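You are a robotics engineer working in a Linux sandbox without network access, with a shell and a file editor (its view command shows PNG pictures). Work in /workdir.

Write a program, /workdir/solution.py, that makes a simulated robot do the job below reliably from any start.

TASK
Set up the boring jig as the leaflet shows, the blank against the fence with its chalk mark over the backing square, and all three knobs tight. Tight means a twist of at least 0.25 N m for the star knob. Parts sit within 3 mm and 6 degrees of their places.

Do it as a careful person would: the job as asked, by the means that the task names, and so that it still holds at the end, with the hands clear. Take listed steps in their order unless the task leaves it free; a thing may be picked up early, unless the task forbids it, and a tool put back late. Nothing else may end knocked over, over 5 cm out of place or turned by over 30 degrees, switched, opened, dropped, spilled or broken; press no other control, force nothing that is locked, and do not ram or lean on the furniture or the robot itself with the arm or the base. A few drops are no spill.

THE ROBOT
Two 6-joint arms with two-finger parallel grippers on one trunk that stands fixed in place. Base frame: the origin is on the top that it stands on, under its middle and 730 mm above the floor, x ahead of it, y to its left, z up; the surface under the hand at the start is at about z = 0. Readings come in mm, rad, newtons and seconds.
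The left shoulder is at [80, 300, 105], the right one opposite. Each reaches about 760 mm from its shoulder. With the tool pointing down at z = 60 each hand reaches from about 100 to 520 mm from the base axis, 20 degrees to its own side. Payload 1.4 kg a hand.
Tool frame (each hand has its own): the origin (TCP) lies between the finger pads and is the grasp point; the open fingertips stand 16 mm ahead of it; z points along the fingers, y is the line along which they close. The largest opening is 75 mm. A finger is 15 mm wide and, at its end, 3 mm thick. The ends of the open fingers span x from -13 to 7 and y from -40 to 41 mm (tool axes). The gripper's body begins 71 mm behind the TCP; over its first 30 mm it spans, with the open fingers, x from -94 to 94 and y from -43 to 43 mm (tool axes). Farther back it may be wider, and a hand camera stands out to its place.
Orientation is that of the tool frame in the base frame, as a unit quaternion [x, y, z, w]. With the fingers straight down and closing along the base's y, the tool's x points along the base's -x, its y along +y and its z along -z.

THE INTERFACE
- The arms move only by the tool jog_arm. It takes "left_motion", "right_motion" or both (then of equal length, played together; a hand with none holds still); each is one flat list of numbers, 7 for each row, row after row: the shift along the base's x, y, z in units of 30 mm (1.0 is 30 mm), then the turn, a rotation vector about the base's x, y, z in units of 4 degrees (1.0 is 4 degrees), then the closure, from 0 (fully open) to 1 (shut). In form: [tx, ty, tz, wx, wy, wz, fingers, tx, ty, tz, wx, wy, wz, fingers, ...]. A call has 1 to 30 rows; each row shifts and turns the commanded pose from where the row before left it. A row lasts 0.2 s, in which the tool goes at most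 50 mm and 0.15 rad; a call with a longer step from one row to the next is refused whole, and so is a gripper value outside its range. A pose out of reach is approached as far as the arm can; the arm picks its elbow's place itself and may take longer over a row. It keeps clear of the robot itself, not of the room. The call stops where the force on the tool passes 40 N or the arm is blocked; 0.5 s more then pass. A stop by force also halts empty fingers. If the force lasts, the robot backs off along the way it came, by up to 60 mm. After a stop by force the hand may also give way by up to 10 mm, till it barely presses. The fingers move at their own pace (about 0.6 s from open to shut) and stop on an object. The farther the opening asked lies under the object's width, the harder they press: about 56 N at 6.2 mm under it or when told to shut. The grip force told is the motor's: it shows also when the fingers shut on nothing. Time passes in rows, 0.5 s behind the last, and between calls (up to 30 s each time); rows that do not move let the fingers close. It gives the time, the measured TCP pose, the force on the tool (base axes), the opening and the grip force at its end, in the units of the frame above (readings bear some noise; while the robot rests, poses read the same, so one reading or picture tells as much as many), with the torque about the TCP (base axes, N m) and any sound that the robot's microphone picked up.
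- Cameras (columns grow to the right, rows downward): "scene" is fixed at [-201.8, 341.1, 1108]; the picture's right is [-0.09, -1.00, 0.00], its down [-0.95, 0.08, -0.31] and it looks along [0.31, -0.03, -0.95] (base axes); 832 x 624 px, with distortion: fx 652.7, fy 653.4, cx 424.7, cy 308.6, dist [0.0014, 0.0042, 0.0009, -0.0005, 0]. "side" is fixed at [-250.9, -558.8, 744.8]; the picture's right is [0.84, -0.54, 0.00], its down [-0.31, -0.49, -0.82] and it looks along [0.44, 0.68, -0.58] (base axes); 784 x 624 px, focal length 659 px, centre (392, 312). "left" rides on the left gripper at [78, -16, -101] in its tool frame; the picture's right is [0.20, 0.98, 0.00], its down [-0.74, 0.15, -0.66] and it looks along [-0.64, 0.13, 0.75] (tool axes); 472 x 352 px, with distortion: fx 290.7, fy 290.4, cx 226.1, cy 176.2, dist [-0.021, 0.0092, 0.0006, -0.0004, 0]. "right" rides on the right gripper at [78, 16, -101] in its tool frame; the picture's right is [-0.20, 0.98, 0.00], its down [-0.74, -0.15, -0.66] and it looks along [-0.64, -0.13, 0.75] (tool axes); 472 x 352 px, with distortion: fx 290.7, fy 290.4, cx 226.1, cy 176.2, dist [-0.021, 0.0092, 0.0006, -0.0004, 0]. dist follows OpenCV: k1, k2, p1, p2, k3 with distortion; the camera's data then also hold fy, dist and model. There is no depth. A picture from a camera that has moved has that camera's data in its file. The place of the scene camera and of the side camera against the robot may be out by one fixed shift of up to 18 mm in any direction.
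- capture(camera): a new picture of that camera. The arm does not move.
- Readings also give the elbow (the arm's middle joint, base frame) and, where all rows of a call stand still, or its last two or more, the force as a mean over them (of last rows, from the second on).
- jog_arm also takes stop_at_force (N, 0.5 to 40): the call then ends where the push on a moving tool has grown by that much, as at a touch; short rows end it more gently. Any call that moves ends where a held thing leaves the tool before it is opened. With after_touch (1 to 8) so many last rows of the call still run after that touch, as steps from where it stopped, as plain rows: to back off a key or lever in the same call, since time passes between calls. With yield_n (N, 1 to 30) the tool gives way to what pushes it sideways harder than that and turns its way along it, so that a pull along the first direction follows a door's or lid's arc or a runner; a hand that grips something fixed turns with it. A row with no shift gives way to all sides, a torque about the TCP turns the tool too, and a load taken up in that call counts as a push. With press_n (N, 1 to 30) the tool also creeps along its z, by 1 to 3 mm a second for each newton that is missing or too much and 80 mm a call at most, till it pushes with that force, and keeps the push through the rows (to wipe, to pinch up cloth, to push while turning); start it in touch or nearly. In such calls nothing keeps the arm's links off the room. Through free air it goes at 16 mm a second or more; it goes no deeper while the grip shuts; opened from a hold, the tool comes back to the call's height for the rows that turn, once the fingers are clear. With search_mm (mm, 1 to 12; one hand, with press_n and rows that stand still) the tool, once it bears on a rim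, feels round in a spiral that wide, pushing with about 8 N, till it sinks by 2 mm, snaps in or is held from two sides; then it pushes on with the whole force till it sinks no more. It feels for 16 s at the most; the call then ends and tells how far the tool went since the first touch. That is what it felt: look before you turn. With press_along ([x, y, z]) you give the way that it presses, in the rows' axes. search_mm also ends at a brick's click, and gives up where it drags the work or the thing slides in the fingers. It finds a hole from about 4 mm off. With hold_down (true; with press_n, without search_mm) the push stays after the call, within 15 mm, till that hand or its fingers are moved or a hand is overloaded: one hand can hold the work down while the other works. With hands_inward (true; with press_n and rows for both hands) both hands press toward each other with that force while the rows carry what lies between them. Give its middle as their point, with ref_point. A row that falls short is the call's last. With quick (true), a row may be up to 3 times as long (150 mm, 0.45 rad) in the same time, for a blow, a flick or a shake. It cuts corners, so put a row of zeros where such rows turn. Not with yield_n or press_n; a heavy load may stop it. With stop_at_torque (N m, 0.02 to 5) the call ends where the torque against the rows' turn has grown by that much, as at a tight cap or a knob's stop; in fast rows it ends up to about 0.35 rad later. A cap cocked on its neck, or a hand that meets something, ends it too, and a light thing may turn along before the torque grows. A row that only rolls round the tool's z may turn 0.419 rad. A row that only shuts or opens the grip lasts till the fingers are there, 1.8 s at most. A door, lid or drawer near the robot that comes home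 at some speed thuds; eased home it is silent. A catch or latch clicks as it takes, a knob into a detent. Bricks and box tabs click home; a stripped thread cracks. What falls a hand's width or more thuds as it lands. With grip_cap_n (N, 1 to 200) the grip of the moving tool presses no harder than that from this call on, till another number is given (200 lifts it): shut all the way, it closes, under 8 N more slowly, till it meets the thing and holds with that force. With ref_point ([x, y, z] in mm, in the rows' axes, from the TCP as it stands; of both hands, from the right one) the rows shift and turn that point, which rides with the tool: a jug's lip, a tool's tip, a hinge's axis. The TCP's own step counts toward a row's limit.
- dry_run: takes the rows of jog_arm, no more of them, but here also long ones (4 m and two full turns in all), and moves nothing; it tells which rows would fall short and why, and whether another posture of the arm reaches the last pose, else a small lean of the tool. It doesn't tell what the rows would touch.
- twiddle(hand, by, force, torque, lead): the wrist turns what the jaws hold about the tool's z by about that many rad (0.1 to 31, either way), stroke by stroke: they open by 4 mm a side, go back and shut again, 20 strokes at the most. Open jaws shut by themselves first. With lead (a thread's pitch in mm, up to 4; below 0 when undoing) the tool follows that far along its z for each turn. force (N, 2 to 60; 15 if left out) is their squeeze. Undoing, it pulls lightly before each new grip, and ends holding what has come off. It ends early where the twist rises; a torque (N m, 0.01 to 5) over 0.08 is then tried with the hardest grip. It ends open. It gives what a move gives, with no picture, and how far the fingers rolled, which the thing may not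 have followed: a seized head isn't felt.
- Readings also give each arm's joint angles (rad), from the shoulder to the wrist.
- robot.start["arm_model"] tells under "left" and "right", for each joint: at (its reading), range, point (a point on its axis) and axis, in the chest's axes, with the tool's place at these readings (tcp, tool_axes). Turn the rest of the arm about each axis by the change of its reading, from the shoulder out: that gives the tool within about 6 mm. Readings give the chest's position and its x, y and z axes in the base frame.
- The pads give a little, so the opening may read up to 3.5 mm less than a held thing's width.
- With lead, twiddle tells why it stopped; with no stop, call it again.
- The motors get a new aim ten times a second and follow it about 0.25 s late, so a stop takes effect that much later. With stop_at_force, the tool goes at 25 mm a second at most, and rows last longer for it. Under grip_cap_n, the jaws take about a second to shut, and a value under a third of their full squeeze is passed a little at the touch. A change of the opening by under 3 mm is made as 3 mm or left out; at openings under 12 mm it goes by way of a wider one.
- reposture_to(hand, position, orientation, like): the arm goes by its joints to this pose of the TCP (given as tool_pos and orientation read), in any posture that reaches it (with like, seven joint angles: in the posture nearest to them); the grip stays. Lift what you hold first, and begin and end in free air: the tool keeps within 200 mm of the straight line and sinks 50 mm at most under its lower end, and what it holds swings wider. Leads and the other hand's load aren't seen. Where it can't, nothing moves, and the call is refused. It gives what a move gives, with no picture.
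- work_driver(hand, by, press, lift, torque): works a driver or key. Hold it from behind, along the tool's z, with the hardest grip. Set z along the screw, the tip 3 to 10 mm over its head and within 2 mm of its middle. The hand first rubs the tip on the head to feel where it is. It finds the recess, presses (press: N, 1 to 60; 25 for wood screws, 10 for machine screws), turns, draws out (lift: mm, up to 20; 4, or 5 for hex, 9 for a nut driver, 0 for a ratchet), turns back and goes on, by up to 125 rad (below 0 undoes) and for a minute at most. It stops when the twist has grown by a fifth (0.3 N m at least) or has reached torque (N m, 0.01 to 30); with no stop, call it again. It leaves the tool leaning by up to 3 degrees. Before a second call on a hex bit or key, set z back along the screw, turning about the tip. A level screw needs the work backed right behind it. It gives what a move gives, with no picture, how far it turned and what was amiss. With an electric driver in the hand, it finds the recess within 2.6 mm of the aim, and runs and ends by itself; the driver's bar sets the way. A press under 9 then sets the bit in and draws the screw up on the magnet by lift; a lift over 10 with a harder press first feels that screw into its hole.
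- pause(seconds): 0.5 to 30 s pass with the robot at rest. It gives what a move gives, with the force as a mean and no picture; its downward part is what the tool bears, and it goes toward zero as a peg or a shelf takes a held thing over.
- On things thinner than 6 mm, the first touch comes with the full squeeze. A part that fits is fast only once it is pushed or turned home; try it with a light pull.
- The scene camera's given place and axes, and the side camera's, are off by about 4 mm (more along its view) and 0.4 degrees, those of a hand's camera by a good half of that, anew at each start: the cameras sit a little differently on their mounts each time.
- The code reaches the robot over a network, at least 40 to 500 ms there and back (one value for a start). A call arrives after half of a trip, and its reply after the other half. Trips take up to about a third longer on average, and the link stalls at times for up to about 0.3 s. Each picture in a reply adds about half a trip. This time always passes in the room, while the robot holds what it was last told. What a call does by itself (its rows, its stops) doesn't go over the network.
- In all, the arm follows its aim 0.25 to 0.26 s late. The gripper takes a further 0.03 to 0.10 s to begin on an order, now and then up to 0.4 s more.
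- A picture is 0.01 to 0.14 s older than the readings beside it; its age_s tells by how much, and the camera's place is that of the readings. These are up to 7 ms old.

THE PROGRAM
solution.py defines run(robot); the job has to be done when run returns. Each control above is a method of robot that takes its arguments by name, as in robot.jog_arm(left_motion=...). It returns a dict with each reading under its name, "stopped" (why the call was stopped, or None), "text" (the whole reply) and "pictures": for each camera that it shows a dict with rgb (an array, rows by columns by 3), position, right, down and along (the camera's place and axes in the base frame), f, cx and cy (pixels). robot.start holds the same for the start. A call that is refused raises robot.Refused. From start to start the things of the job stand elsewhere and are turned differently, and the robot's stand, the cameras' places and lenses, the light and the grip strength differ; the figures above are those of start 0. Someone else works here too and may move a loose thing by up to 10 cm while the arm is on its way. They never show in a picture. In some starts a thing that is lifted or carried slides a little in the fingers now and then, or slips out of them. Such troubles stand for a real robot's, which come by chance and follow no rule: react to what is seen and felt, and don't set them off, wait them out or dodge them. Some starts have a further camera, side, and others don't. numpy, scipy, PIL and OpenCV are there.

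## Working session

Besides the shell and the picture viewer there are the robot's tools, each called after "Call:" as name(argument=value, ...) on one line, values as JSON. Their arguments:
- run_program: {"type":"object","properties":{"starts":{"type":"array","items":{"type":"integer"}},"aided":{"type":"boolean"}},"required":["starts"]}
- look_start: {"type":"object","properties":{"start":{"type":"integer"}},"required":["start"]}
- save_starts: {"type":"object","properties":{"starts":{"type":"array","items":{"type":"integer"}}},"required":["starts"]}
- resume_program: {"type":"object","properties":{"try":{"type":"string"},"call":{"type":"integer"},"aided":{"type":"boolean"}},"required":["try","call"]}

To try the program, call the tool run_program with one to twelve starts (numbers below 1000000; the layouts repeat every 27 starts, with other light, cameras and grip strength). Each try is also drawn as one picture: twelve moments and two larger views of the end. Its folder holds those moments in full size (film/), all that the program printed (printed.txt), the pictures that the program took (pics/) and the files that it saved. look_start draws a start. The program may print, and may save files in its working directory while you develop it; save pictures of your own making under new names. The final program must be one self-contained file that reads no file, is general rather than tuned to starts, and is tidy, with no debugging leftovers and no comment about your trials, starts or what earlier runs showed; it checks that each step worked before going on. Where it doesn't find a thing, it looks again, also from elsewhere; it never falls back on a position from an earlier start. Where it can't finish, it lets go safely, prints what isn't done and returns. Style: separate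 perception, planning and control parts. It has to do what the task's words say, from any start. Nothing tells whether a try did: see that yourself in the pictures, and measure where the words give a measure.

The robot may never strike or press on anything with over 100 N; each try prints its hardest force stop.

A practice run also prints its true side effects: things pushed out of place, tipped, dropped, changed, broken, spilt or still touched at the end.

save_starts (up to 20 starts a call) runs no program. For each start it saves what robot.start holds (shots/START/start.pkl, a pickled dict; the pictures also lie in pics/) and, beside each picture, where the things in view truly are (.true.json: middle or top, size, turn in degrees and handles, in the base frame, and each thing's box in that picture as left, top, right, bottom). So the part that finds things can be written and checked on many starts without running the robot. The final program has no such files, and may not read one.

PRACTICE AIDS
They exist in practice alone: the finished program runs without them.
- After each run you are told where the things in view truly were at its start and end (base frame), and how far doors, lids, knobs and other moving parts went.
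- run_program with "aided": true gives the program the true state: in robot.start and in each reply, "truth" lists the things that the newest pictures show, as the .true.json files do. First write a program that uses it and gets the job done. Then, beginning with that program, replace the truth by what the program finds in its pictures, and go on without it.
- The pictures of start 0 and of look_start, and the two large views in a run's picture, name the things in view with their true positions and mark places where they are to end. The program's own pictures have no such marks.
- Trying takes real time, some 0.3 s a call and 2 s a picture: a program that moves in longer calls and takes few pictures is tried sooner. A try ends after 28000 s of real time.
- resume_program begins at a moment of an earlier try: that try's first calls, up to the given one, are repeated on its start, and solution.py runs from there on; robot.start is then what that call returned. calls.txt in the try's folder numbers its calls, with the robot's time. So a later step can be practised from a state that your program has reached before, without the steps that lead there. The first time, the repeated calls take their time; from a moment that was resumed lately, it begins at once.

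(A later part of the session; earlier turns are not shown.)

```bash
cd /workdir; cat src/1_geometry.py src/2_robot.py src/3_things.py
```

```text
# ======================================================================================
# Geometry
# ======================================================================================

DEG = np.pi / 180
UP = np.array([0., 0., 1.])


def rot_x(angle):
    c, s = np.cos(angle), np.sin(angle)
    return np.array([[1, 0, 0], [0, c, -s], [0, s, c]])


def rot_y(angle):
    c, s = np.cos(angle), np.sin(angle)
    return np.array([[c, 0, s], [0, 1, 0], [-s, 0, c]])


def rot_z(angle):
    c, s = np.cos(angle), np.sin(angle)
    return np.array([[c, -s, 0], [s, c, 0], [0, 0, 1]])


def turn(vector):
    """The rotation matrix of a rotation vector."""
    return Rotation.from_rotvec(vector).as_matrix()


def turn_of(R):
    """The rotation vector of a rotation matrix."""
    return Rotation.from_matrix(R).as_rotvec()


def pose(R=None, at=(0, 0, 0)):
    T = np.eye(4)
    if R is not None:
        T[:3, :3] = R
    T[:3, 3] = at
    return T


def inverse(T):
    return pose(T[:3, :3].T, -T[:3, :3].T @ T[:3, 3])


def apply(T, points):
    return np.asarray(points) @ T[:3, :3].T + T[:3, 3]


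def shifted(T, shift):
    return pose(T[:3, :3], T[:3, 3] + shift)


def nudged(T, step):
    """T turned about its own origin by step[:3], then shifted by step[3:], both in the outer axes."""
    return pose(turn(step[:3]) @ T[:3, :3], T[:3, 3] + step[3:])


def swung(T, centre, angle):
    """T turned about the upright through a point."""
    return pose(rot_z(angle) @ T[:3, :3], centre + rot_z(angle) @ (T[:3, 3] - centre))


def difference(T, origin):
    """The step that nudges origin into T."""
    return np.r_[turn_of(T[:3, :3] @ origin[:3, :3].T), T[:3, 3] - origin[:3, 3]]


def distance(A, B):
    return np.linalg.norm(A[:3, 3] - B[:3, 3])


def unit(vector):
    return vector / (np.linalg.norm(vector, axis=-1, keepdims=True) + 1e-12)


def angle_between(a, b):
    return np.arccos(np.clip(unit(a) @ unit(b), -1, 1))


def aligning(a, b):
    """The least rotation that takes direction a to direction b."""
    return turn(unit(np.cross(a, b)) * angle_between(a, b))


def rectangle(length, width, at=(0, 0)):
    return np.array([(-1, -1), (1, -1), (1, 1), (-1, 1)]) * (length / 2, width / 2) + at


def circle(radius, at=(0, 0), sides=24):
    angles = np.arange(sides) * 2 * np.pi / sides
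    return np.c_[np.cos(angles), np.sin(angles)] * radius + at


def raised(outline, z):
    return np.c_[outline, np.full(len(outline), z)]


class Solid:
    """A convex body, kept as its corners and the planes of its faces."""

    def __init__(self, corners, planes=None):
        self.corners = np.asarray(corners, float)
        if planes is None:
            planes = np.unique(ConvexHull(self.corners).equations.round(5), axis=0)
        self.planes = planes
        self.low, self.high = self.corners.min(0), self.corners.max(0)

    @classmethod
    def prism(cls, outline, bottom, top):
        return cls(np.vstack([raised(outline, bottom), raised(outline, top)]))

    @classmethod
    def box(cls, xs, ys, zs):
        return cls(list(itertools.product(xs, ys, zs)))

    def moved(self, T):
        normals = self.planes[:, :3] @ T[:3, :3].T
        return Solid(apply(T, self.corners), np.c_[normals, self.planes[:, 3] - normals @ T[:3, 3]])

    def gap(self, points):
        """A lower bound of each point's distance from the body; negative inside."""
        return (points @ self.planes[:, :3].T + self.planes[:, 3]).max(-1)

    def hides(self, eye, points, skin=0.4):
        """Whether the sight line from the eye to each point passes through the body, less a thin skin."""
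        start = self.planes[:, :3] @ eye + self.planes[:, 3] + skin
        rate = (points - eye) @ self.planes[:, :3].T
        crossing = -start / np.where(np.abs(rate) < 1e-9, 1e-9, rate)
        enter = np.where(rate < 0, crossing, 0).max(1)
        leave = np.where(rate >= 0, crossing, 1).min(1)
        return np.maximum(enter, 0) < np.minimum(leave, 1)

    def surface(self, spacing):
        """Points spread over the body's faces."""
        points = []
        for a, b, c in self.corners[ConvexHull(self.corners).simplices]:
            n = int(max(np.linalg.norm([b - a, c - a, c - b], axis=1)) / spacing * 2) + 1
            i, j = np.triu_indices(n + 1)
            points.append(a + np.outer(i, b - a) / n + np.outer(n - j, c - a) / n)
        points = np.vstack(points)
        keep = np.unique(np.round(points / spacing), axis=0, return_index=True)[1]
        return np.vstack([self.corners, points[keep]])
# ======================================================================================
# Models: the robot
# ======================================================================================

SIDES = {"left": 1, "right": -1}
JOINT_LOW = np.array([-2.583, -1.535, 0.035, -1.535, 0.035, -2.059])
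JOINT_HIGH = np.array([3.019, 2.059, 3.054, 1.535, 3.106, 2.059])
UPPER_ARM, FOREARM, WRIST, FLANGE = 264, np.array([-60, 0, 245]), 74, np.array([44, 0, 166.3])
FULL_OPENING = 75.0
TOOL_DOWN = np.diag([-1., 1., -1.])


def shoulder(sign):
    return np.array([60., 300. * sign, 105.])


def link_frames(q, sign):
    """The frames of an arm's six links and, last, of its tool."""
    steps = (pose(rot_z(-sign * q[0]), shoulder(sign)), pose(rot_y(q[1]), (20, 0, 0)),
             pose(rot_y(q[2]), (0, 0, UPPER_ARM)), pose(rot_y(q[3]), FOREARM),
             pose(rot_x(-sign * (q[4] - np.pi / 2)), (0, 0, WRIST)), pose(rot_z(-sign * q[5])),
             pose(at=FLANGE))
    return list(itertools.accumulate(steps, np.matmul))


def position_slopes(q, sign):
    """How the tool's position changes with each joint angle, as a 3 x 6 matrix."""
    at = link_frames(q, sign)[6][:3, 3]
    return np.array([(link_frames(q + 1e-5 * step, sign)[6][:3, 3] - at) / 1e-5 for step in np.eye(6)]).T


def solve_joints(T, sign):
    """The joint angles that put the tool at T with the elbow up, or None."""
    R = T[:3, :3]
    wrist = T[:3, 3] - R @ FLANGE - shoulder(sign)
    swing = np.arctan2(wrist[1], wrist[0])
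    local = rot_z(-swing) @ R
    pitch = np.arctan2(local[0, 2], local[2, 2]) % (2 * np.pi)
    lean = -np.arcsin(np.clip(local[1, 2], -1, 1))
    rest = rot_x(-lean) @ rot_y(-pitch) @ local
    out = np.hypot(wrist[0], wrist[1]) - 20 - WRIST * np.sin(pitch)
    height = wrist[2] - WRIST * np.cos(pitch)
    forearm = np.hypot(FOREARM[0], FOREARM[2])
    cosine = (out ** 2 + height ** 2 - UPPER_ARM ** 2 - forearm ** 2) / (2 * UPPER_ARM * forearm)
    if abs(cosine) >= 1:
        return None
    bend = np.arccos(cosine)
    lift = np.arctan2(out, height) - np.arctan2(forearm * np.sin(bend), UPPER_ARM + forearm * cosine)
    elbow = bend + np.arctan2(-FOREARM[0], FOREARM[2])
    roll = np.arctan2(rest[1, 0], rest[0, 0])
    return np.array([-sign * swing, lift, elbow, pitch - lift - elbow, np.pi / 2 - sign * lean, -sign * roll])


def joint_room(q):
    """How far the joints are from their nearest limit."""
    return -1. if q is None else min((q - JOINT_LOW).min(), (JOINT_HIGH - q).min())


def finger_section(z, back, thick_front, thick_back):
    return [(7, 0, z), (7, thick_front, z), (back, 0, z), (back, thick_back, z)]


FINGER_SECTIONS = (finger_section(16.4, -5.6, 2.7, 2.2), finger_section(-11.2, -28.5, 7.5, 3.5),
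                   finger_section(-50.7, -63, 24, 8), finger_section(-72, -85, 24, 10))
FINGER_PIECES = {
    side: [Solid(np.array(a + b) * (1, side, 1)) for a, b in zip(FINGER_SECTIONS, FINGER_SECTIONS[1:])]
    for side in (1, -1)}
FINGER_POINTS = np.vstack([piece.surface(step) for piece, step in zip(FINGER_PIECES[1], (4, 7, 12))])
PALM = Solid.box((-94, 9), (-62, 62), (-101, -66))
PALM_POINTS = PALM.surface(20)


def finger_solids(opening):
    return [piece.moved(pose(at=(0, side * opening / 2, 0))) for side in (1, -1) for piece in FINGER_PIECES[side]]


def finger_points(opening):
    points = FINGER_POINTS + (0, opening / 2, 0)
    return np.vstack([points, points * (1, -1, 1)])


def balls(a, b, radius):
    count = int(np.linalg.norm(np.subtract(b, a)) / (0.7 * radius)) + 2
    return np.c_[np.linspace(a, b, count), np.full(count, radius)]


def link_balls(sign):
    """Balls (x, y, z, radius) that cover the links and the hand's camera, by the index of their frame."""
    camera = (88, -16 * sign, -120)
    return {1: balls((0, 0, 60), (0, 0, UPPER_ARM), 42),
            2: np.vstack([balls((0, 0, 0), (-60, 0, 50), 55), balls((-60, 0, 70), FOREARM, 42)]),
            3: balls((0, 0, 40), (-55, 0, 70), 48),
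            6: np.vstack([balls((-44, 0, -166), (-44, 0, -115), 40), balls(camera, camera, 26),
                          balls(camera, (-20, 0, -130), 14)])}


LINK_BALLS = {sign: link_balls(sign) for sign in SIDES.values()}


def arm_balls(frames, sign):
    """The balls of an arm whose links lie at the given frames."""
    return np.vstack([np.c_[apply(frames[i], b[:, :3]), b[:, 3]] for i, b in LINK_BALLS[sign].items()])


MAST = [Solid.prism(circle(53, sides=12), 0, 60), Solid.prism(circle(42, sides=12), 60, 115),
        Solid(np.vstack([raised(circle(26, (-5, 0), 8), 115), raised(circle(26, (-162, 0), 8), 556)])),
        Solid.prism(circle(26, (-162, 0), 8), 556, 700), Solid.box((-165, -85), (-68, 68), (640, 735))]
STAND = MAST + [solid for sign in SIDES.values() for solid in (
    Solid.prism(circle(45, shoulder(sign)[:2], 12), 0, 150), Solid.prism(rectangle(76, 204, shoulder(sign)[:2]), 0, 8))]
# About here the robot's own guard stops a hand that nears the foot of an arm.
GUARDED = [solid for sign in SIDES.values() for solid in (
    Solid.prism(circle(55, shoulder(sign)[:2], 12), 0, 150), Solid.prism(rectangle(76, 224, shoulder(sign)[:2]), 0, 60))]
# ======================================================================================
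# Models: the jig and its parts
# ======================================================================================

def line_edges(a, b, spacing=1.5):
    """Samples (point, direction) along a straight edge."""
    a, b = np.asarray(a, float), np.asarray(b, float)
    count = max(1, round(np.linalg.norm(b - a) / spacing))
    along = (np.arange(count)[:, None] + 0.5) / count
    return np.hstack([a + along * (b - a), np.tile(unit(b - a), (count, 1))])


def loop_edges(outline, z):
    points = raised(outline, z)
    return np.vstack([line_edges(a, b) for a, b in zip(points, np.roll(points, -1, 0))])


class Shape:
    """A rigid shape: prisms along z, with marks on them whose edges show in a picture."""

    def __init__(self, prisms, marks=(), solids=None):
        self.prisms = prisms
        self.solids = solids or [Solid.prism(*prism) for prism in prisms]
        rims = [loop_edges(outline, z) for outline, *heights in prisms for z in heights]
        self.fixed_edges = np.vstack(rims + list(marks))
        self.corners = np.vstack([solid.corners for solid in self.solids] or [self.fixed_edges[:, :3]])
        self.radius = np.linalg.norm(self.corners, axis=1).max()

    def edges(self, eye):
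        """Edge samples for an eye given in the shape's frame, with the upright edges of its contour."""
        found = [self.fixed_edges]
        for outline, bottom, top in self.prisms:
            sides, sight = np.roll(outline, -1, 0) - outline, eye[:2] - outline
            facing = sides[:, 1] * sight[:, 0] > sides[:, 0] * sight[:, 1]
            shown = np.ones(4, bool) if len(outline) == 4 else facing != np.roll(facing, 1)
            found += [line_edges((*p, bottom), (*p, top)) for p in outline[shown]]
        return np.vstack(found)


def block(length, width, height, marks=()):
    return Shape([(rectangle(length, width), -height / 2, height / 2)], marks)


def bore(radius, height, at=(0, 0)):
    return [loop_edges(circle(radius, at), z) for z in (-height / 2, height / 2)]


def washer():
    """Its side mirrors the surroundings, so only the edges of its top count."""
    return Shape([], [loop_edges(circle(r), 1.5) for r in (11.8, 4.7)], [Solid.prism(circle(12), -1.5, 1.5)])


def star_knob():
    angles = np.arange(60) * 6 * DEG
    lobes = np.abs(np.cos(3 * angles)) ** 2.14
    outline = np.c_[np.cos(angles), np.sin(angles)] * (15 + 6 * lobes)[:, None]
    arms = [outline[(np.r_[-3:4, 27:34] + 10 * k) % 60] for k in range(3)]
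    hub = (circle(10), -12, 0)
    solids = [Solid.prism(part, 0, 12) for part in arms + [circle(15)]] + [Solid.prism(*hub)]
    return Shape([(outline, 0, 12), hub], bore(4.2, 24) + bore(6.1, 24), solids)


BASE_HEIGHT, BASE_FEET = 38, 2
POCKET, HEEL_POCKET, CLAMP_STUD = (-30, 10), (35, -69), (35, -35)
FENCE_STUDS = ((-115, 53.4), (115, 53.4))
INNER_HOLES, OUTER_HOLES = ((-70.7, 10), (80.7, 10)), ((-105, 10), (115, 10))
STUD_TOPS = {FENCE_STUDS[0]: 40, FENCE_STUDS[1]: 40, CLAMP_STUD: 43}
MARK_OFFSET = -35.9
FINGER_NOTCHES = [Solid.box(xs, ys, (-BASE_HEIGHT, top)) for xs, ys, top in (
    ((-150, 150), (-90, 90), -12), ((-150, -43), (-90, 90), 0), ((-17, 150), (-90, 90), 0),
    ((-43, -17), (-90, -33), 0), ((-43, -17), (53, 90), 0))]


def jig_base():
    """The base; its frame lies on its top, with the fence's side toward +y."""
    a, b, c = 25.6, 13, 43
    half = np.array([(-a, -a), (-b, -a), (-b, -c), (b, -c), (b, -a), (a, -a)])
    recesses = [np.vstack([half, -half]) + POCKET, rectangle(37.3, 25.4, HEEL_POCKET)]
    recesses += [circle(5.8, hole) for hole in INNER_HOLES + OUTER_HOLES]
    studs = [(circle(4, stud, 16), 0, top) for stud, top in STUD_TOPS.items()]
    return Shape([(rectangle(300, 180), BASE_FEET - BASE_HEIGHT, 0)] + studs, [loop_edges(r, 0) for r in recesses])


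@dataclass(eq=False)
class Kind:
    """A kind of thing.

    colour: warmth, tint and lightness (see log_colour), each less that of the bench top.
    folds: how many turns about z leave it looking the same (0 for a round thing).
    rests: its usual resting poses on a flat top, as (rotation, height of its origin).
    """
    name: str
    shape: Shape
    colour: tuple
    folds: int
    rests: list = field(default_factory=list)

    def __post_init__(self):
        self.rests = [(R, -(self.shape.corners @ R[2]).min()) for R in [np.eye(3)] + self.rests]
        self.points = np.vstack([solid.surface(8) for solid in self.shape.solids if self.shape.radius < 145]
                                or [self.shape.corners])


BASE = Kind("base", jig_base(), (.29, -.09, .12), 1)
SQUARE = Kind("backing square", block(50, 50, 12), (.46, -.06, -.17), 4)
FENCE = Kind("fence", block(280, 40, 30, bore(4.5, 30, (-115, 0)) + bore(4.5, 30, (115, 0))), (.45, -.05, .03), 2)
WASHER = Kind("washer", washer(), (-.02, .03, -.1), 0)
KNOB = Kind("star knob", star_knob(), (0, .04, -1.15), 6, [rot_x(50 * DEG), rot_x(90 * DEG), rot_x(180 * DEG)])
PIN = Kind("stop pin", Shape([(circle(10), -4, 18), (circle(5), -18, -4)]), (-.8, .1, -.4), 0,
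           [rot_x(90 * DEG), rot_x(180 * DEG)])
HEEL = Kind("heel block", block(36, 24, 26), (.21, -.07, .25), 2)
BLANK = Kind("blank", block(130, 46, 22, [loop_edges(circle(r, (MARK_OFFSET, 0), 36), 11) for r in (17.9, 20.1)]),
             (.27, .11, -.55), 1)
BAR = Kind("clamp bar", block(94, 28, 14, bore(4.5, 14)), (.85, .8, -.68), 2)
BOARD = Kind("knob board", block(160, 124, 15), (.23, .01, -.65), 2)
HOLDER = Kind("pin holder", block(90, 40, 20), (.24, .02, -.5), 2)
LEAFLET = Kind("leaflet", block(420, 300, 2, [loop_edges(rectangle(114, 68, (126, -105)), 1)]), (-.05, .01, .35), 1,
               [rot_x(60 * DEG)])
LEAFLET_FOOT, BOARD_TOP, COLLAR_TOP = 7, 15, 23
# About the base's middle: the walls behind and to the left, and the next workplace with its own leaflet.
SURROUNDS = [Solid.box((470, 770), (-1500, 1500), (0, 1500)), Solid.box((-1000, 1500), (535, 835), (0, 1500)),
             Solid.box((-50, 470), (-1500, -464), (0, 42)), Solid.box((235, 470), (-1500, -585), (0, 280))]


@dataclass(eq=False)
class Thing:
    """A thing in the room. Once it is fitted to the jig, seat is its pose in the base's frame."""
    kind: Kind
    T: np.ndarray
    merit: float = 1.
    seat: np.ndarray = None

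    def solids(self):
        return [solid.moved(self.T) for solid in self.kind.shape.solids]


class World:
    """What is known of the bench."""

    def __init__(self):
        self.base = None
        self.things = []
        self.walls = []

    def set_base(self, T):
        if self.base is None:
            self.base = Thing(BASE, T)
            self.things.append(self.base)
            self.walls = [solid.moved(pose(at=(*T[:2, 3], 0))) for solid in SURROUNDS]
        self.base.T = T
        for thing in self.things:
            if thing.seat is not None:
                thing.T = T @ thing.seat

    def loose(self, kind):
        return [thing for thing in self.things if thing.kind is kind and thing.seat is None]

    def forget(self, thing):
        if thing in self.things:
            self.things.remove(thing)

    def forget_within(self, thing):
        """Forgets the smaller loose things that were thought to be where this one is."""
        if thing in self.things and thing.kind is not HOLDER and thing.merit > 0.8:
            self.things = [other for other in self.things if other.seat is not None
                           or other.kind.shape.radius >= thing.kind.shape.radius
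                           or thing.solids()[0].gap(other.T[:3, 3]) > -2]

    def solids(self, *left_out):
        return [solid for thing in self.things if thing not in left_out for solid in thing.solids()]

    def jig(self):
        """The base and the parts that are on it."""
        return [thing for thing in self.things if thing is self.base or thing.seat is not None]

    def fitted(self):
        """The solids of the parts that are on the jig."""
        return [solid for thing in self.things if thing.seat is not None for solid in thing.solids()]

    def floors(self, point, reach=0):
        """The heights of the flat tops at or near a point, the bench last."""
        tops = [thing.T[2, 3] + (0 if thing is self.base else BOARD_TOP / 2) for thing in self.things
                if thing.kind in (BASE, BOARD)
                and thing.solids()[0].gap(np.r_[point[:2], 8]) < reach]
        return tops + [0.]
```

```bash
cd /workdir; cat src/4_vision.py src/5_search.py
```

```text
# ======================================================================================
# Perception: pictures and shape fitting
# ======================================================================================

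def camera_pose(picture):
    """The camera's pose as the robot reports it."""
    axes = np.array([picture["right"], picture["down"], picture["along"]]).T
    return pose(Rotation.from_matrix(axes).as_matrix(), picture["position"])


class View:
    """A picture with its camera's pose and a mask of what the robot hides in it."""

    def __init__(self, picture, T):
        self.rgb = picture["rgb"]
        self.focal = np.array([picture["f"], picture.get("fy", picture["f"])])
        self.centre = np.array([picture["cx"], picture["cy"]])
        self.lens = picture.get("dist", np.zeros(5))
        self.T = T
        self.tone = cv2.GaussianBlur(np.sqrt(self.rgb.astype(np.float32) / 255), (0, 0), 0.7)
        self.hidden = np.zeros(self.rgb.shape[:2], np.uint8)
        self.bench_colour = np.zeros(3)

    @property
    def eye(self):
        return self.T[:3, 3]

    def depth(self, points):
        return (points - self.eye) @ self.T[:3, 2]

    def scale(self, point):
        """Pixels per mm at a point."""
        return self.focal[0] / max(self.depth(point), 20)

    def pixels(self, points):
        local = (points - self.eye) @ self.T[:3, :3]
        x, y = np.moveaxis(local[..., :2] / np.maximum(local[..., 2:], 1), -1, 0)
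        x, y = np.clip(x, -4, 4), np.clip(y, -4, 4)
        k1, k2, p1, p2 = self.lens[:4]
        r2 = np.minimum(x * x + y * y, 2)
        radial = 1 + k1 * r2 + k2 * r2 * r2
        bent = np.stack([x * radial + 2 * p1 * x * y + p2 * (r2 + 2 * x * x),
                         y * radial + p1 * (r2 + 2 * y * y) + 2 * p2 * x * y], -1)
        return bent * self.focal + self.centre

    def point_at(self, uv, z):
        """The point at height z that shows at pixel uv."""
        aim = np.array(uv, float)
        for _ in range(3):
            ray = self.T[:3, :3] @ np.r_[(aim - self.centre) / self.focal, 1]
            aim += uv - self.pixels(self.eye + 100 * ray)
        return self.eye + ray * (z - self.eye[2]) / min(ray[2], -1e-3)

    def shows(self, uv):
        """Whether the pixels lie in the picture and are not hidden by the robot."""
        rows, columns = self.hidden.shape
        u, v = np.round(uv[..., 0]).astype(int), np.round(uv[..., 1]).astype(int)
        inside = (u >= 2) & (v >= 2) & (u < columns - 2) & (v < rows - 2)
        return inside & (self.hidden[np.clip(v, 0, rows - 1), np.clip(u, 0, columns - 1)] == 0)

    def paint(self, image, points, grow=0, origin=(0, 0)):
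        """Marks the outline of a convex set of points in an image, grown by some pixels."""
        points = points[self.depth(points) > 5]
        if len(points) > 2:
            hull = cv2.convexHull(np.round((self.pixels(points) - origin) * 8).astype(np.int32))
            cv2.fillConvexPoly(image, hull, 1, shift=3)
            if grow >= 1:
                cv2.polylines(image, [hull], True, 1, 2 * round(grow), shift=3)

    def hide_solids(self, solids, margin):
        for solid in solids:
            self.paint(self.hidden, solid.corners, margin * self.scale(solid.corners.mean(0)))

    def hide_balls(self, spheres, margin):
        for *centre, radius in spheres:
            centre = np.array(centre)
            if self.depth(centre) > radius + 20:
                u, v = self.pixels(centre)
                cv2.circle(self.hidden, (round(u), round(v)), round((radius + margin) * self.scale(centre)), 1, -1)

    def without(self, things, others=()):
        """A copy in which the edges of known things are hidden too, so that they cannot be taken for another's."""
        view = copy.copy(self)
        marks = np.zeros_like(self.hidden)
        for thing in things:
            u, v = np.round(visible_edges(self, thing.kind.shape, thing.T, others, 1)[1]).astype(int).T
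            marks[v, u] = 1
        view.hidden = self.hidden | cv2.dilate(marks, np.ones((4, 4), np.uint8))
        return view


def sample(image, uv):
    uv = uv.astype(np.float32)
    return cv2.remap(image, uv[..., 0], uv[..., 1], cv2.INTER_LINEAR, borderMode=cv2.BORDER_REPLICATE)


def visible_edges(view, shape, T, others=(), spacing=3.0):
    """The shape's edge samples that the view shows: points in the shape, pixels and pixel normals."""
    eye = apply(inverse(T), view.eye)
    edges = shape.edges(eye)
    edges = edges[::max(1, round(spacing / (1.5 * view.scale(T[:3, 3]))))]
    points = apply(T, edges[:, :3])
    uv = view.pixels(points)
    keep = view.shows(uv) & (view.depth(points) > 20)
    edges, points, uv = edges[keep], points[keep], uv[keep]
    keep = np.ones(len(edges), bool)
    for solid in shape.solids:
        keep &= ~solid.hides(eye, edges[:, :3])
    for solid in others:
        keep &= ~solid.hides(view.eye, points)
    edges, points, uv = edges[keep], points[keep], uv[keep]
    along = unit(view.pixels(points + 0.2 * edges[:, 3:] @ T[:3, :3].T) - uv)
    return edges[:, :3], uv, np.c_[along[:, 1], -along[:, 0]]


def nearest_edges(view, uv, normals, reach):
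    """For each sample: how far along its normal the picture's likeliest edge lies, and its contrast."""
    offsets = np.arange(-reach - 1, reach + 1.01, 0.5)
    line = uv[:, None] + offsets[:, None] * normals[:, None]
    across = np.c_[-normals[:, 1], normals[:, 0]][:, None]
    profile = sum(sample(view.tone, line + side * across) for side in (-1.2, 0, 1.2)) / 3
    slope = np.linalg.norm(profile[:, 2:] - profile[:, :-2], axis=2)
    inner, offsets = slope[:, 1:-1], offsets[2:-2]
    peaks = (inner >= slope[:, 2:]) & (inner > slope[:, :-2]) & view.shows(line[:, 2:-2])
    merit = peaks * inner * np.exp(-0.5 * (offsets / (0.7 * reach)) ** 2)
    best, rows = merit.argmax(1), np.arange(len(uv))
    before, peak, after = (slope[rows, best + k] for k in range(3))
    fine = 0.25 * (before - after) / np.minimum(before - 2 * peak + after, -1e-6)
    return offsets[best] + np.clip(fine, -0.5, 0.5), np.where(merit.max(1) > 0, peak, 0)


@dataclass
class Fit:
    """A fitted pose, the share of its edges that the pictures bear out, and the pictures' information on it."""
    T: np.ndarray
    support: float = 0.
    count: int = 0
    information: np.ndarray = field(default_factory=lambda: np.zeros((6, 6)))


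def belief(turns, shifts, axes=np.eye(3)):
    """The information matrix of a pose known to so many degrees and mm about and along the given axes."""
    frame = np.kron(np.eye(2), axes)
    return frame @ np.diag(np.r_[np.multiply(turns, DEG), shifts] ** -2.) @ frame.T


def fit_shape(views, shape, T, prior, others=(), reaches=(6, 4, 3, 2, 2), expected=None):
    """Moves the shape from T until its edges lie on those of the pictures; the prior holds it near expected."""
    expected = T if expected is None else expected
    for reach in reaches:
        matches = []
        for view in views:
            points, uv, normals = visible_edges(view, shape, T, others)
            if len(points):
                offsets, contrast = nearest_edges(view, uv, normals, reach)
                trust = contrast ** 2 / (contrast ** 2 + 0.02 ** 2)
                matches.append((view, points, uv + offsets[:, None] * normals, normals, trust))
        if not matches:
            return Fit(T)
        for _ in range(3):
            slopes, misses, weights = [], [], []
            for view, points, targets, normals, trust in matches:
                world = apply(T, points)
                local = (world - view.eye) @ view.T[:3, :3]
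                gain = normals * view.focal / local[:, 2:]
                pull = np.c_[gain, -(gain * local[:, :2]).sum(1) / local[:, 2]] @ view.T[:3, :3].T
                miss = ((targets - view.pixels(world)) * normals).sum(1)
                slopes.append(np.hstack([np.cross(world - T[:3, 3], pull), pull]))
                misses.append(miss)
                weights.append(trust / (1 + (miss / (0.35 * reach)) ** 2) ** 2)
            slopes, misses, weights = np.vstack(slopes), np.concatenate(misses), np.concatenate(weights)
            worth = 4 * weights * min(1, 60 / len(weights))  # neighbouring samples share their errors
            information = slopes.T @ (slopes * worth[:, None])
            pull = slopes.T @ (worth * misses) - prior @ difference(T, expected)
            T = nudged(T, np.linalg.solve(information + prior, pull))
    return Fit(T, weights.mean(), len(weights), information)
# ======================================================================================
# Perception: finding things
# ======================================================================================

def log_colour(tone):
    """Warmth (red over blue), tint (both over green) and lightness of square-root encoded pixels, as logs."""
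    red, green, blue = np.moveaxis(np.log(tone ** 2 * 255 + 4), -1, 0)
    return np.stack([red - blue, red + blue - 2 * green, green], -1)


def colour_odds(colours, colour):
    """How well bench-relative colours agree with one colour; shade makes a surface darker and warmer."""
    warmth, tint, light = np.moveaxis(colours - colour, -1, 0)
    shade = np.maximum(-light, 0)
    spread = (((warmth - 0.12 * shade) / (0.055 + 0.15 * abs(colour[0]) + 0.04 * shade)) ** 2
              + (tint / (0.03 + 0.2 * abs(colour[1]))) ** 2 + (light / np.where(light < 0, 0.4, 0.22)) ** 2)
    return (1 + spread / 8) ** -4


def likeness(colours, kind):
    """From 0 to 1: how sure it is that bench-relative colours belong to the kind."""
    odds = colour_odds(colours, kind.colour)
    bench = 0 if kind is WASHER else colour_odds(colours, (0, 0, 0))
    return odds / (odds + bench + 0.06)


def bench_colour(view, covered):
    """The colour of the bench top where the given solids leave it bare, or None if too little of it shows."""
    grid = np.stack(np.meshgrid(np.arange(0, 500, 8.), np.arange(-800, 800, 8.), [0.]), -1).reshape(-1, 3)
    grid = grid[view.shows(view.pixels(grid)) & (view.depth(grid) > 50)]
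    for solid in covered:
        grid = grid[~solid.hides(view.eye, grid, skin=-8)]
    if len(grid) < 150:
        return None
    colours = log_colour(sample(cv2.blur(view.tone, (5, 5)), view.pixels(grid)[:, None])[:, 0])
    middle = np.median(colours, axis=0)
    for width in (0.14, 0.07, 0.04):
        near = np.linalg.norm((colours - middle) * (1, 1, 0.1), axis=1) < width
        middle = np.median(colours[near], axis=0) if near.any() else middle
    return middle


class Overhead:
    """A part of a picture redrawn on a level plane, where a thing's top keeps its shape wherever it lies."""

    def __init__(self, view, centre, extent, z, cell):
        self.view, self.z, self.cell = view, z, cell
        counts = np.ceil(np.broadcast_to(extent, 2) / cell).astype(int)
        self.corner = np.asarray(centre[:2]) - counts * cell
        xs, ys = (self.corner[k] + cell * np.arange(2 * counts[k] + 1) for k in (0, 1))
        points = np.stack(np.meshgrid(xs, ys, [z]), -1)[:, :, 0]
        uv = view.pixels(points)
        blur = 0.4 * cell * view.scale(np.r_[centre[:2], z])
        self.shown = view.shows(uv) & (view.depth(points) > 20)
        self.tone = sample(cv2.GaussianBlur(view.tone, (0, 0), blur) if blur > 0.6 else view.tone, uv)

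    def cells(self, points):
        """Where the sight lines to the points cross the plane, in cells."""
        rays = points - self.view.eye
        crossing = self.view.eye[:2] + rays[:, :2] * (self.z - self.view.eye[2]) / np.minimum(rays[:, 2:], -5)
        return (crossing - self.corner) / self.cell

    def cover(self, solids):
        """A mask of the cells in which the solids show."""
        mask = np.zeros(self.shown.shape, np.uint8)
        for solid in solids:
            outline = np.round(np.clip(self.cells(solid.corners), -2000, 2000) * 8).astype(np.int32)
            cv2.fillConvexPoly(mask, cv2.convexHull(outline), 1, shift=3)
        return mask

    def features(self, kind, others):
        """Three layers: likeness to the kind's colour, and the direction of edges as a doubled angle."""
        gx, gy = cv2.Sobel(self.tone, -1, 1, 0) / 4, cv2.Sobel(self.tone, -1, 0, 1) / 4
        energy = (gx * gx + gy * gy).sum(2) + 0.04 ** 2
        alike = likeness(log_colour(self.tone) - self.view.bench_colour, kind)
        layers = np.dstack([alike, (gx * gx - gy * gy).sum(2) / energy, 2 * (gx * gy).sum(2) / energy])
        layers[~self.shown] = (0.2, 0, 0)
        layers[cv2.dilate(self.cover(others), np.ones((3, 3), np.uint8)) > 0] = 0
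        return cv2.GaussianBlur(layers.astype(np.float32), (0, 0), 0.7)

    def template(self, shape, T):
        """What the shape at T should give in the feature layers, and the cell of the template's corner."""
        spread = self.cells(apply(T, shape.corners))
        low = np.floor(spread.min(0)).astype(int) - 5
        size = np.ceil(spread.max(0)).astype(int) + 6 - low
        inside = np.zeros(size[::-1], np.uint8)
        for solid in shape.solids:
            outline = np.round((self.cells(apply(T, solid.corners)) - low) * 8).astype(np.int32)
            cv2.fillConvexPoly(inside, cv2.convexHull(outline), 1, shift=3)
        core = cv2.erode(inside, np.ones((3, 3), np.uint8))
        ring = cv2.dilate(inside, np.ones((7, 7), np.uint8)) - inside
        layers = np.zeros((*inside.shape, 3), np.float32)
        layers[..., 0] = core / max(core.sum(), 1) - ring / ring.sum()
        eye = apply(inverse(T), self.view.eye)
        edges = shape.edges(eye)[::max(1, int(self.cell / 1.5))]
        for solid in shape.solids:
            edges = edges[~solid.hides(eye, edges[:, :3])]
        at = self.cells(apply(T, edges[:, :3]))
        dx, dy = unit(self.cells(apply(T, edges[:, :3] + 0.2 * edges[:, 3:])) - at).T
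        u, v = np.round(at - low).astype(int).T
        np.add.at(layers[..., 1:], (v, u), np.c_[dy * dy - dx * dx, -2 * dx * dy] / len(edges))
        return layers, low


def search_cell(kind):
    """The cell size of an overhead picture that suits the kind."""
    length, width = np.sort(np.ptp(kind.shape.corners, axis=0))[:0:-1]
    return float(np.clip(np.sqrt(length * width) / 22, 1.3, 8))


def resting_poses(kind, rest, at, floor=0., yaws=None):
    """The poses of a kind in one of its rests at a place, in steps of yaw that a search can tell apart."""
    R, height = rest
    upright = abs(R[2, 2]) > 0.99
    step = min(1.6 * search_cell(kind) / kind.shape.radius, 20 * DEG)
    if upright and not kind.folds:
        yaws = [0.]
    elif yaws is None:
        span = 2 * np.pi / (kind.folds if upright else 1)
        yaws = np.linspace(0, span, int(span / step) + 1, endpoint=False)
    else:
        yaws = np.linspace(*yaws, int((yaws[1] - yaws[0]) / step) + 2)
    spins = [0.] if upright or kind.folds < 6 else [0., np.pi / kind.folds]
    return [pose(rot_z(yaw) @ R @ rot_z(spin), (*at[:2], floor + height)) for yaw in yaws for spin in spins]


def best_matches(view, kind, poses, radius, count=1, others=()):
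    """Slides each of the poses by up to the radius and gives the best (score, pose) pairs, apart from each other."""
    shape, first, cell = kind.shape, poses[0], search_cell(kind)
    top = apply(first, shape.corners)[:, 2].max()
    z = top if abs(first[2, 2]) > 0.99 and kind is not BASE else first[2, 3]
    slide = np.ceil(np.broadcast_to(radius, 2) / cell).astype(int)
    slant = np.linalg.norm(first[:2, 3] - view.eye[:2]) / max(view.eye[2] - top, 30)
    border = shape.radius + min(1.5 * top * slant, 2 * shape.radius) + 8 * cell
    plane = Overhead(view, first[:3, 3], slide * cell + border, z, cell)
    features = plane.features(kind, others)
    maps = np.zeros((len(poses), *(2 * slide[::-1] + 1)), np.float32)
    for i, T in enumerate(poses):
        if np.abs(plane.cells(apply(T, shape.corners)) - plane.cells(T[None, :3, 3])).max() < border / cell - 7:
            template, low = plane.template(shape, T)
            (u0, v0), (u1, v1) = low - slide, low + slide + template.shape[1::-1]
            if min(u0, v0) >= 0 and u1 <= features.shape[1] and v1 <= features.shape[0]:
                maps[i] = cv2.matchTemplate(features[v0:v1, u0:u1], template, cv2.TM_CCORR)
    which, scores = maps.argmax(0), maps.max(0)
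    found = []
    for _ in range(count):
        v, u = np.unravel_index(scores.argmax(), scores.shape)
        found.append((float(scores[v, u]), shifted(poses[which[v, u]], np.r_[((u, v) - slide) * cell, 0])))
        cv2.circle(scores, (int(u), int(v)), int(0.8 * shape.radius / cell), -1., -1)
    return found


def colour_contrast(view, kind, T, others=()):
    """How much more the shape's area has the kind's colour than its surroundings, and the share of it in view."""
    inside, covered = np.zeros_like(view.hidden), np.zeros_like(view.hidden)
    for solid in kind.shape.solids:
        view.paint(inside, apply(T, solid.corners))
    for solid in others:
        view.paint(covered, solid.corners)
    area = cv2.contourArea(cv2.convexHull(view.pixels(apply(T, kind.shape.corners)).astype(np.float32)))
    width = int(np.clip(np.sqrt(area) / 8, 2, 8))
    ring = cv2.dilate(inside, np.ones((2 * width + 1,) * 2, np.uint8)) > cv2.dilate(inside, np.ones((3, 3), np.uint8))
    open_ = (view.hidden == 0) & (covered == 0)
    inside = (inside > 0) & open_
    if inside.sum() < 10:
        return 0., 0.
    means = [likeness(log_colour(view.tone[part]) - view.bench_colour, kind).sum() / max(part.sum(), 1)
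             for part in (inside, ring & open_)]
    return means[0] - 0.7 * means[1], min(inside.sum() / area, 1.)


@dataclass
class Sighting:
    """A thing as one picture shows it; merit runs from 0 (not there) to about 1."""
    T: np.ndarray
    merit: float
    support: float
    contrast: float
    share: float


def confirm(view, kind, T, prior, others=()):
    """Fits the kind near T and rates how well the picture bears it out."""
    reach = np.clip(2 * search_cell(kind) * view.scale(T[:3, 3]), 3, 8)
    fit = fit_shape([view], kind.shape, T, prior, others, (reach, 0.7 * reach, 2.5, 2, 2))
    contrast, share = colour_contrast(view, kind, fit.T, others)
    merit = fit.support / 0.7 * np.clip(contrast / 0.55, 0, 1.2) * min(1, 0.3 + 1.4 * share)
    return Sighting(fit.T, merit, fit.support, contrast, share)
```

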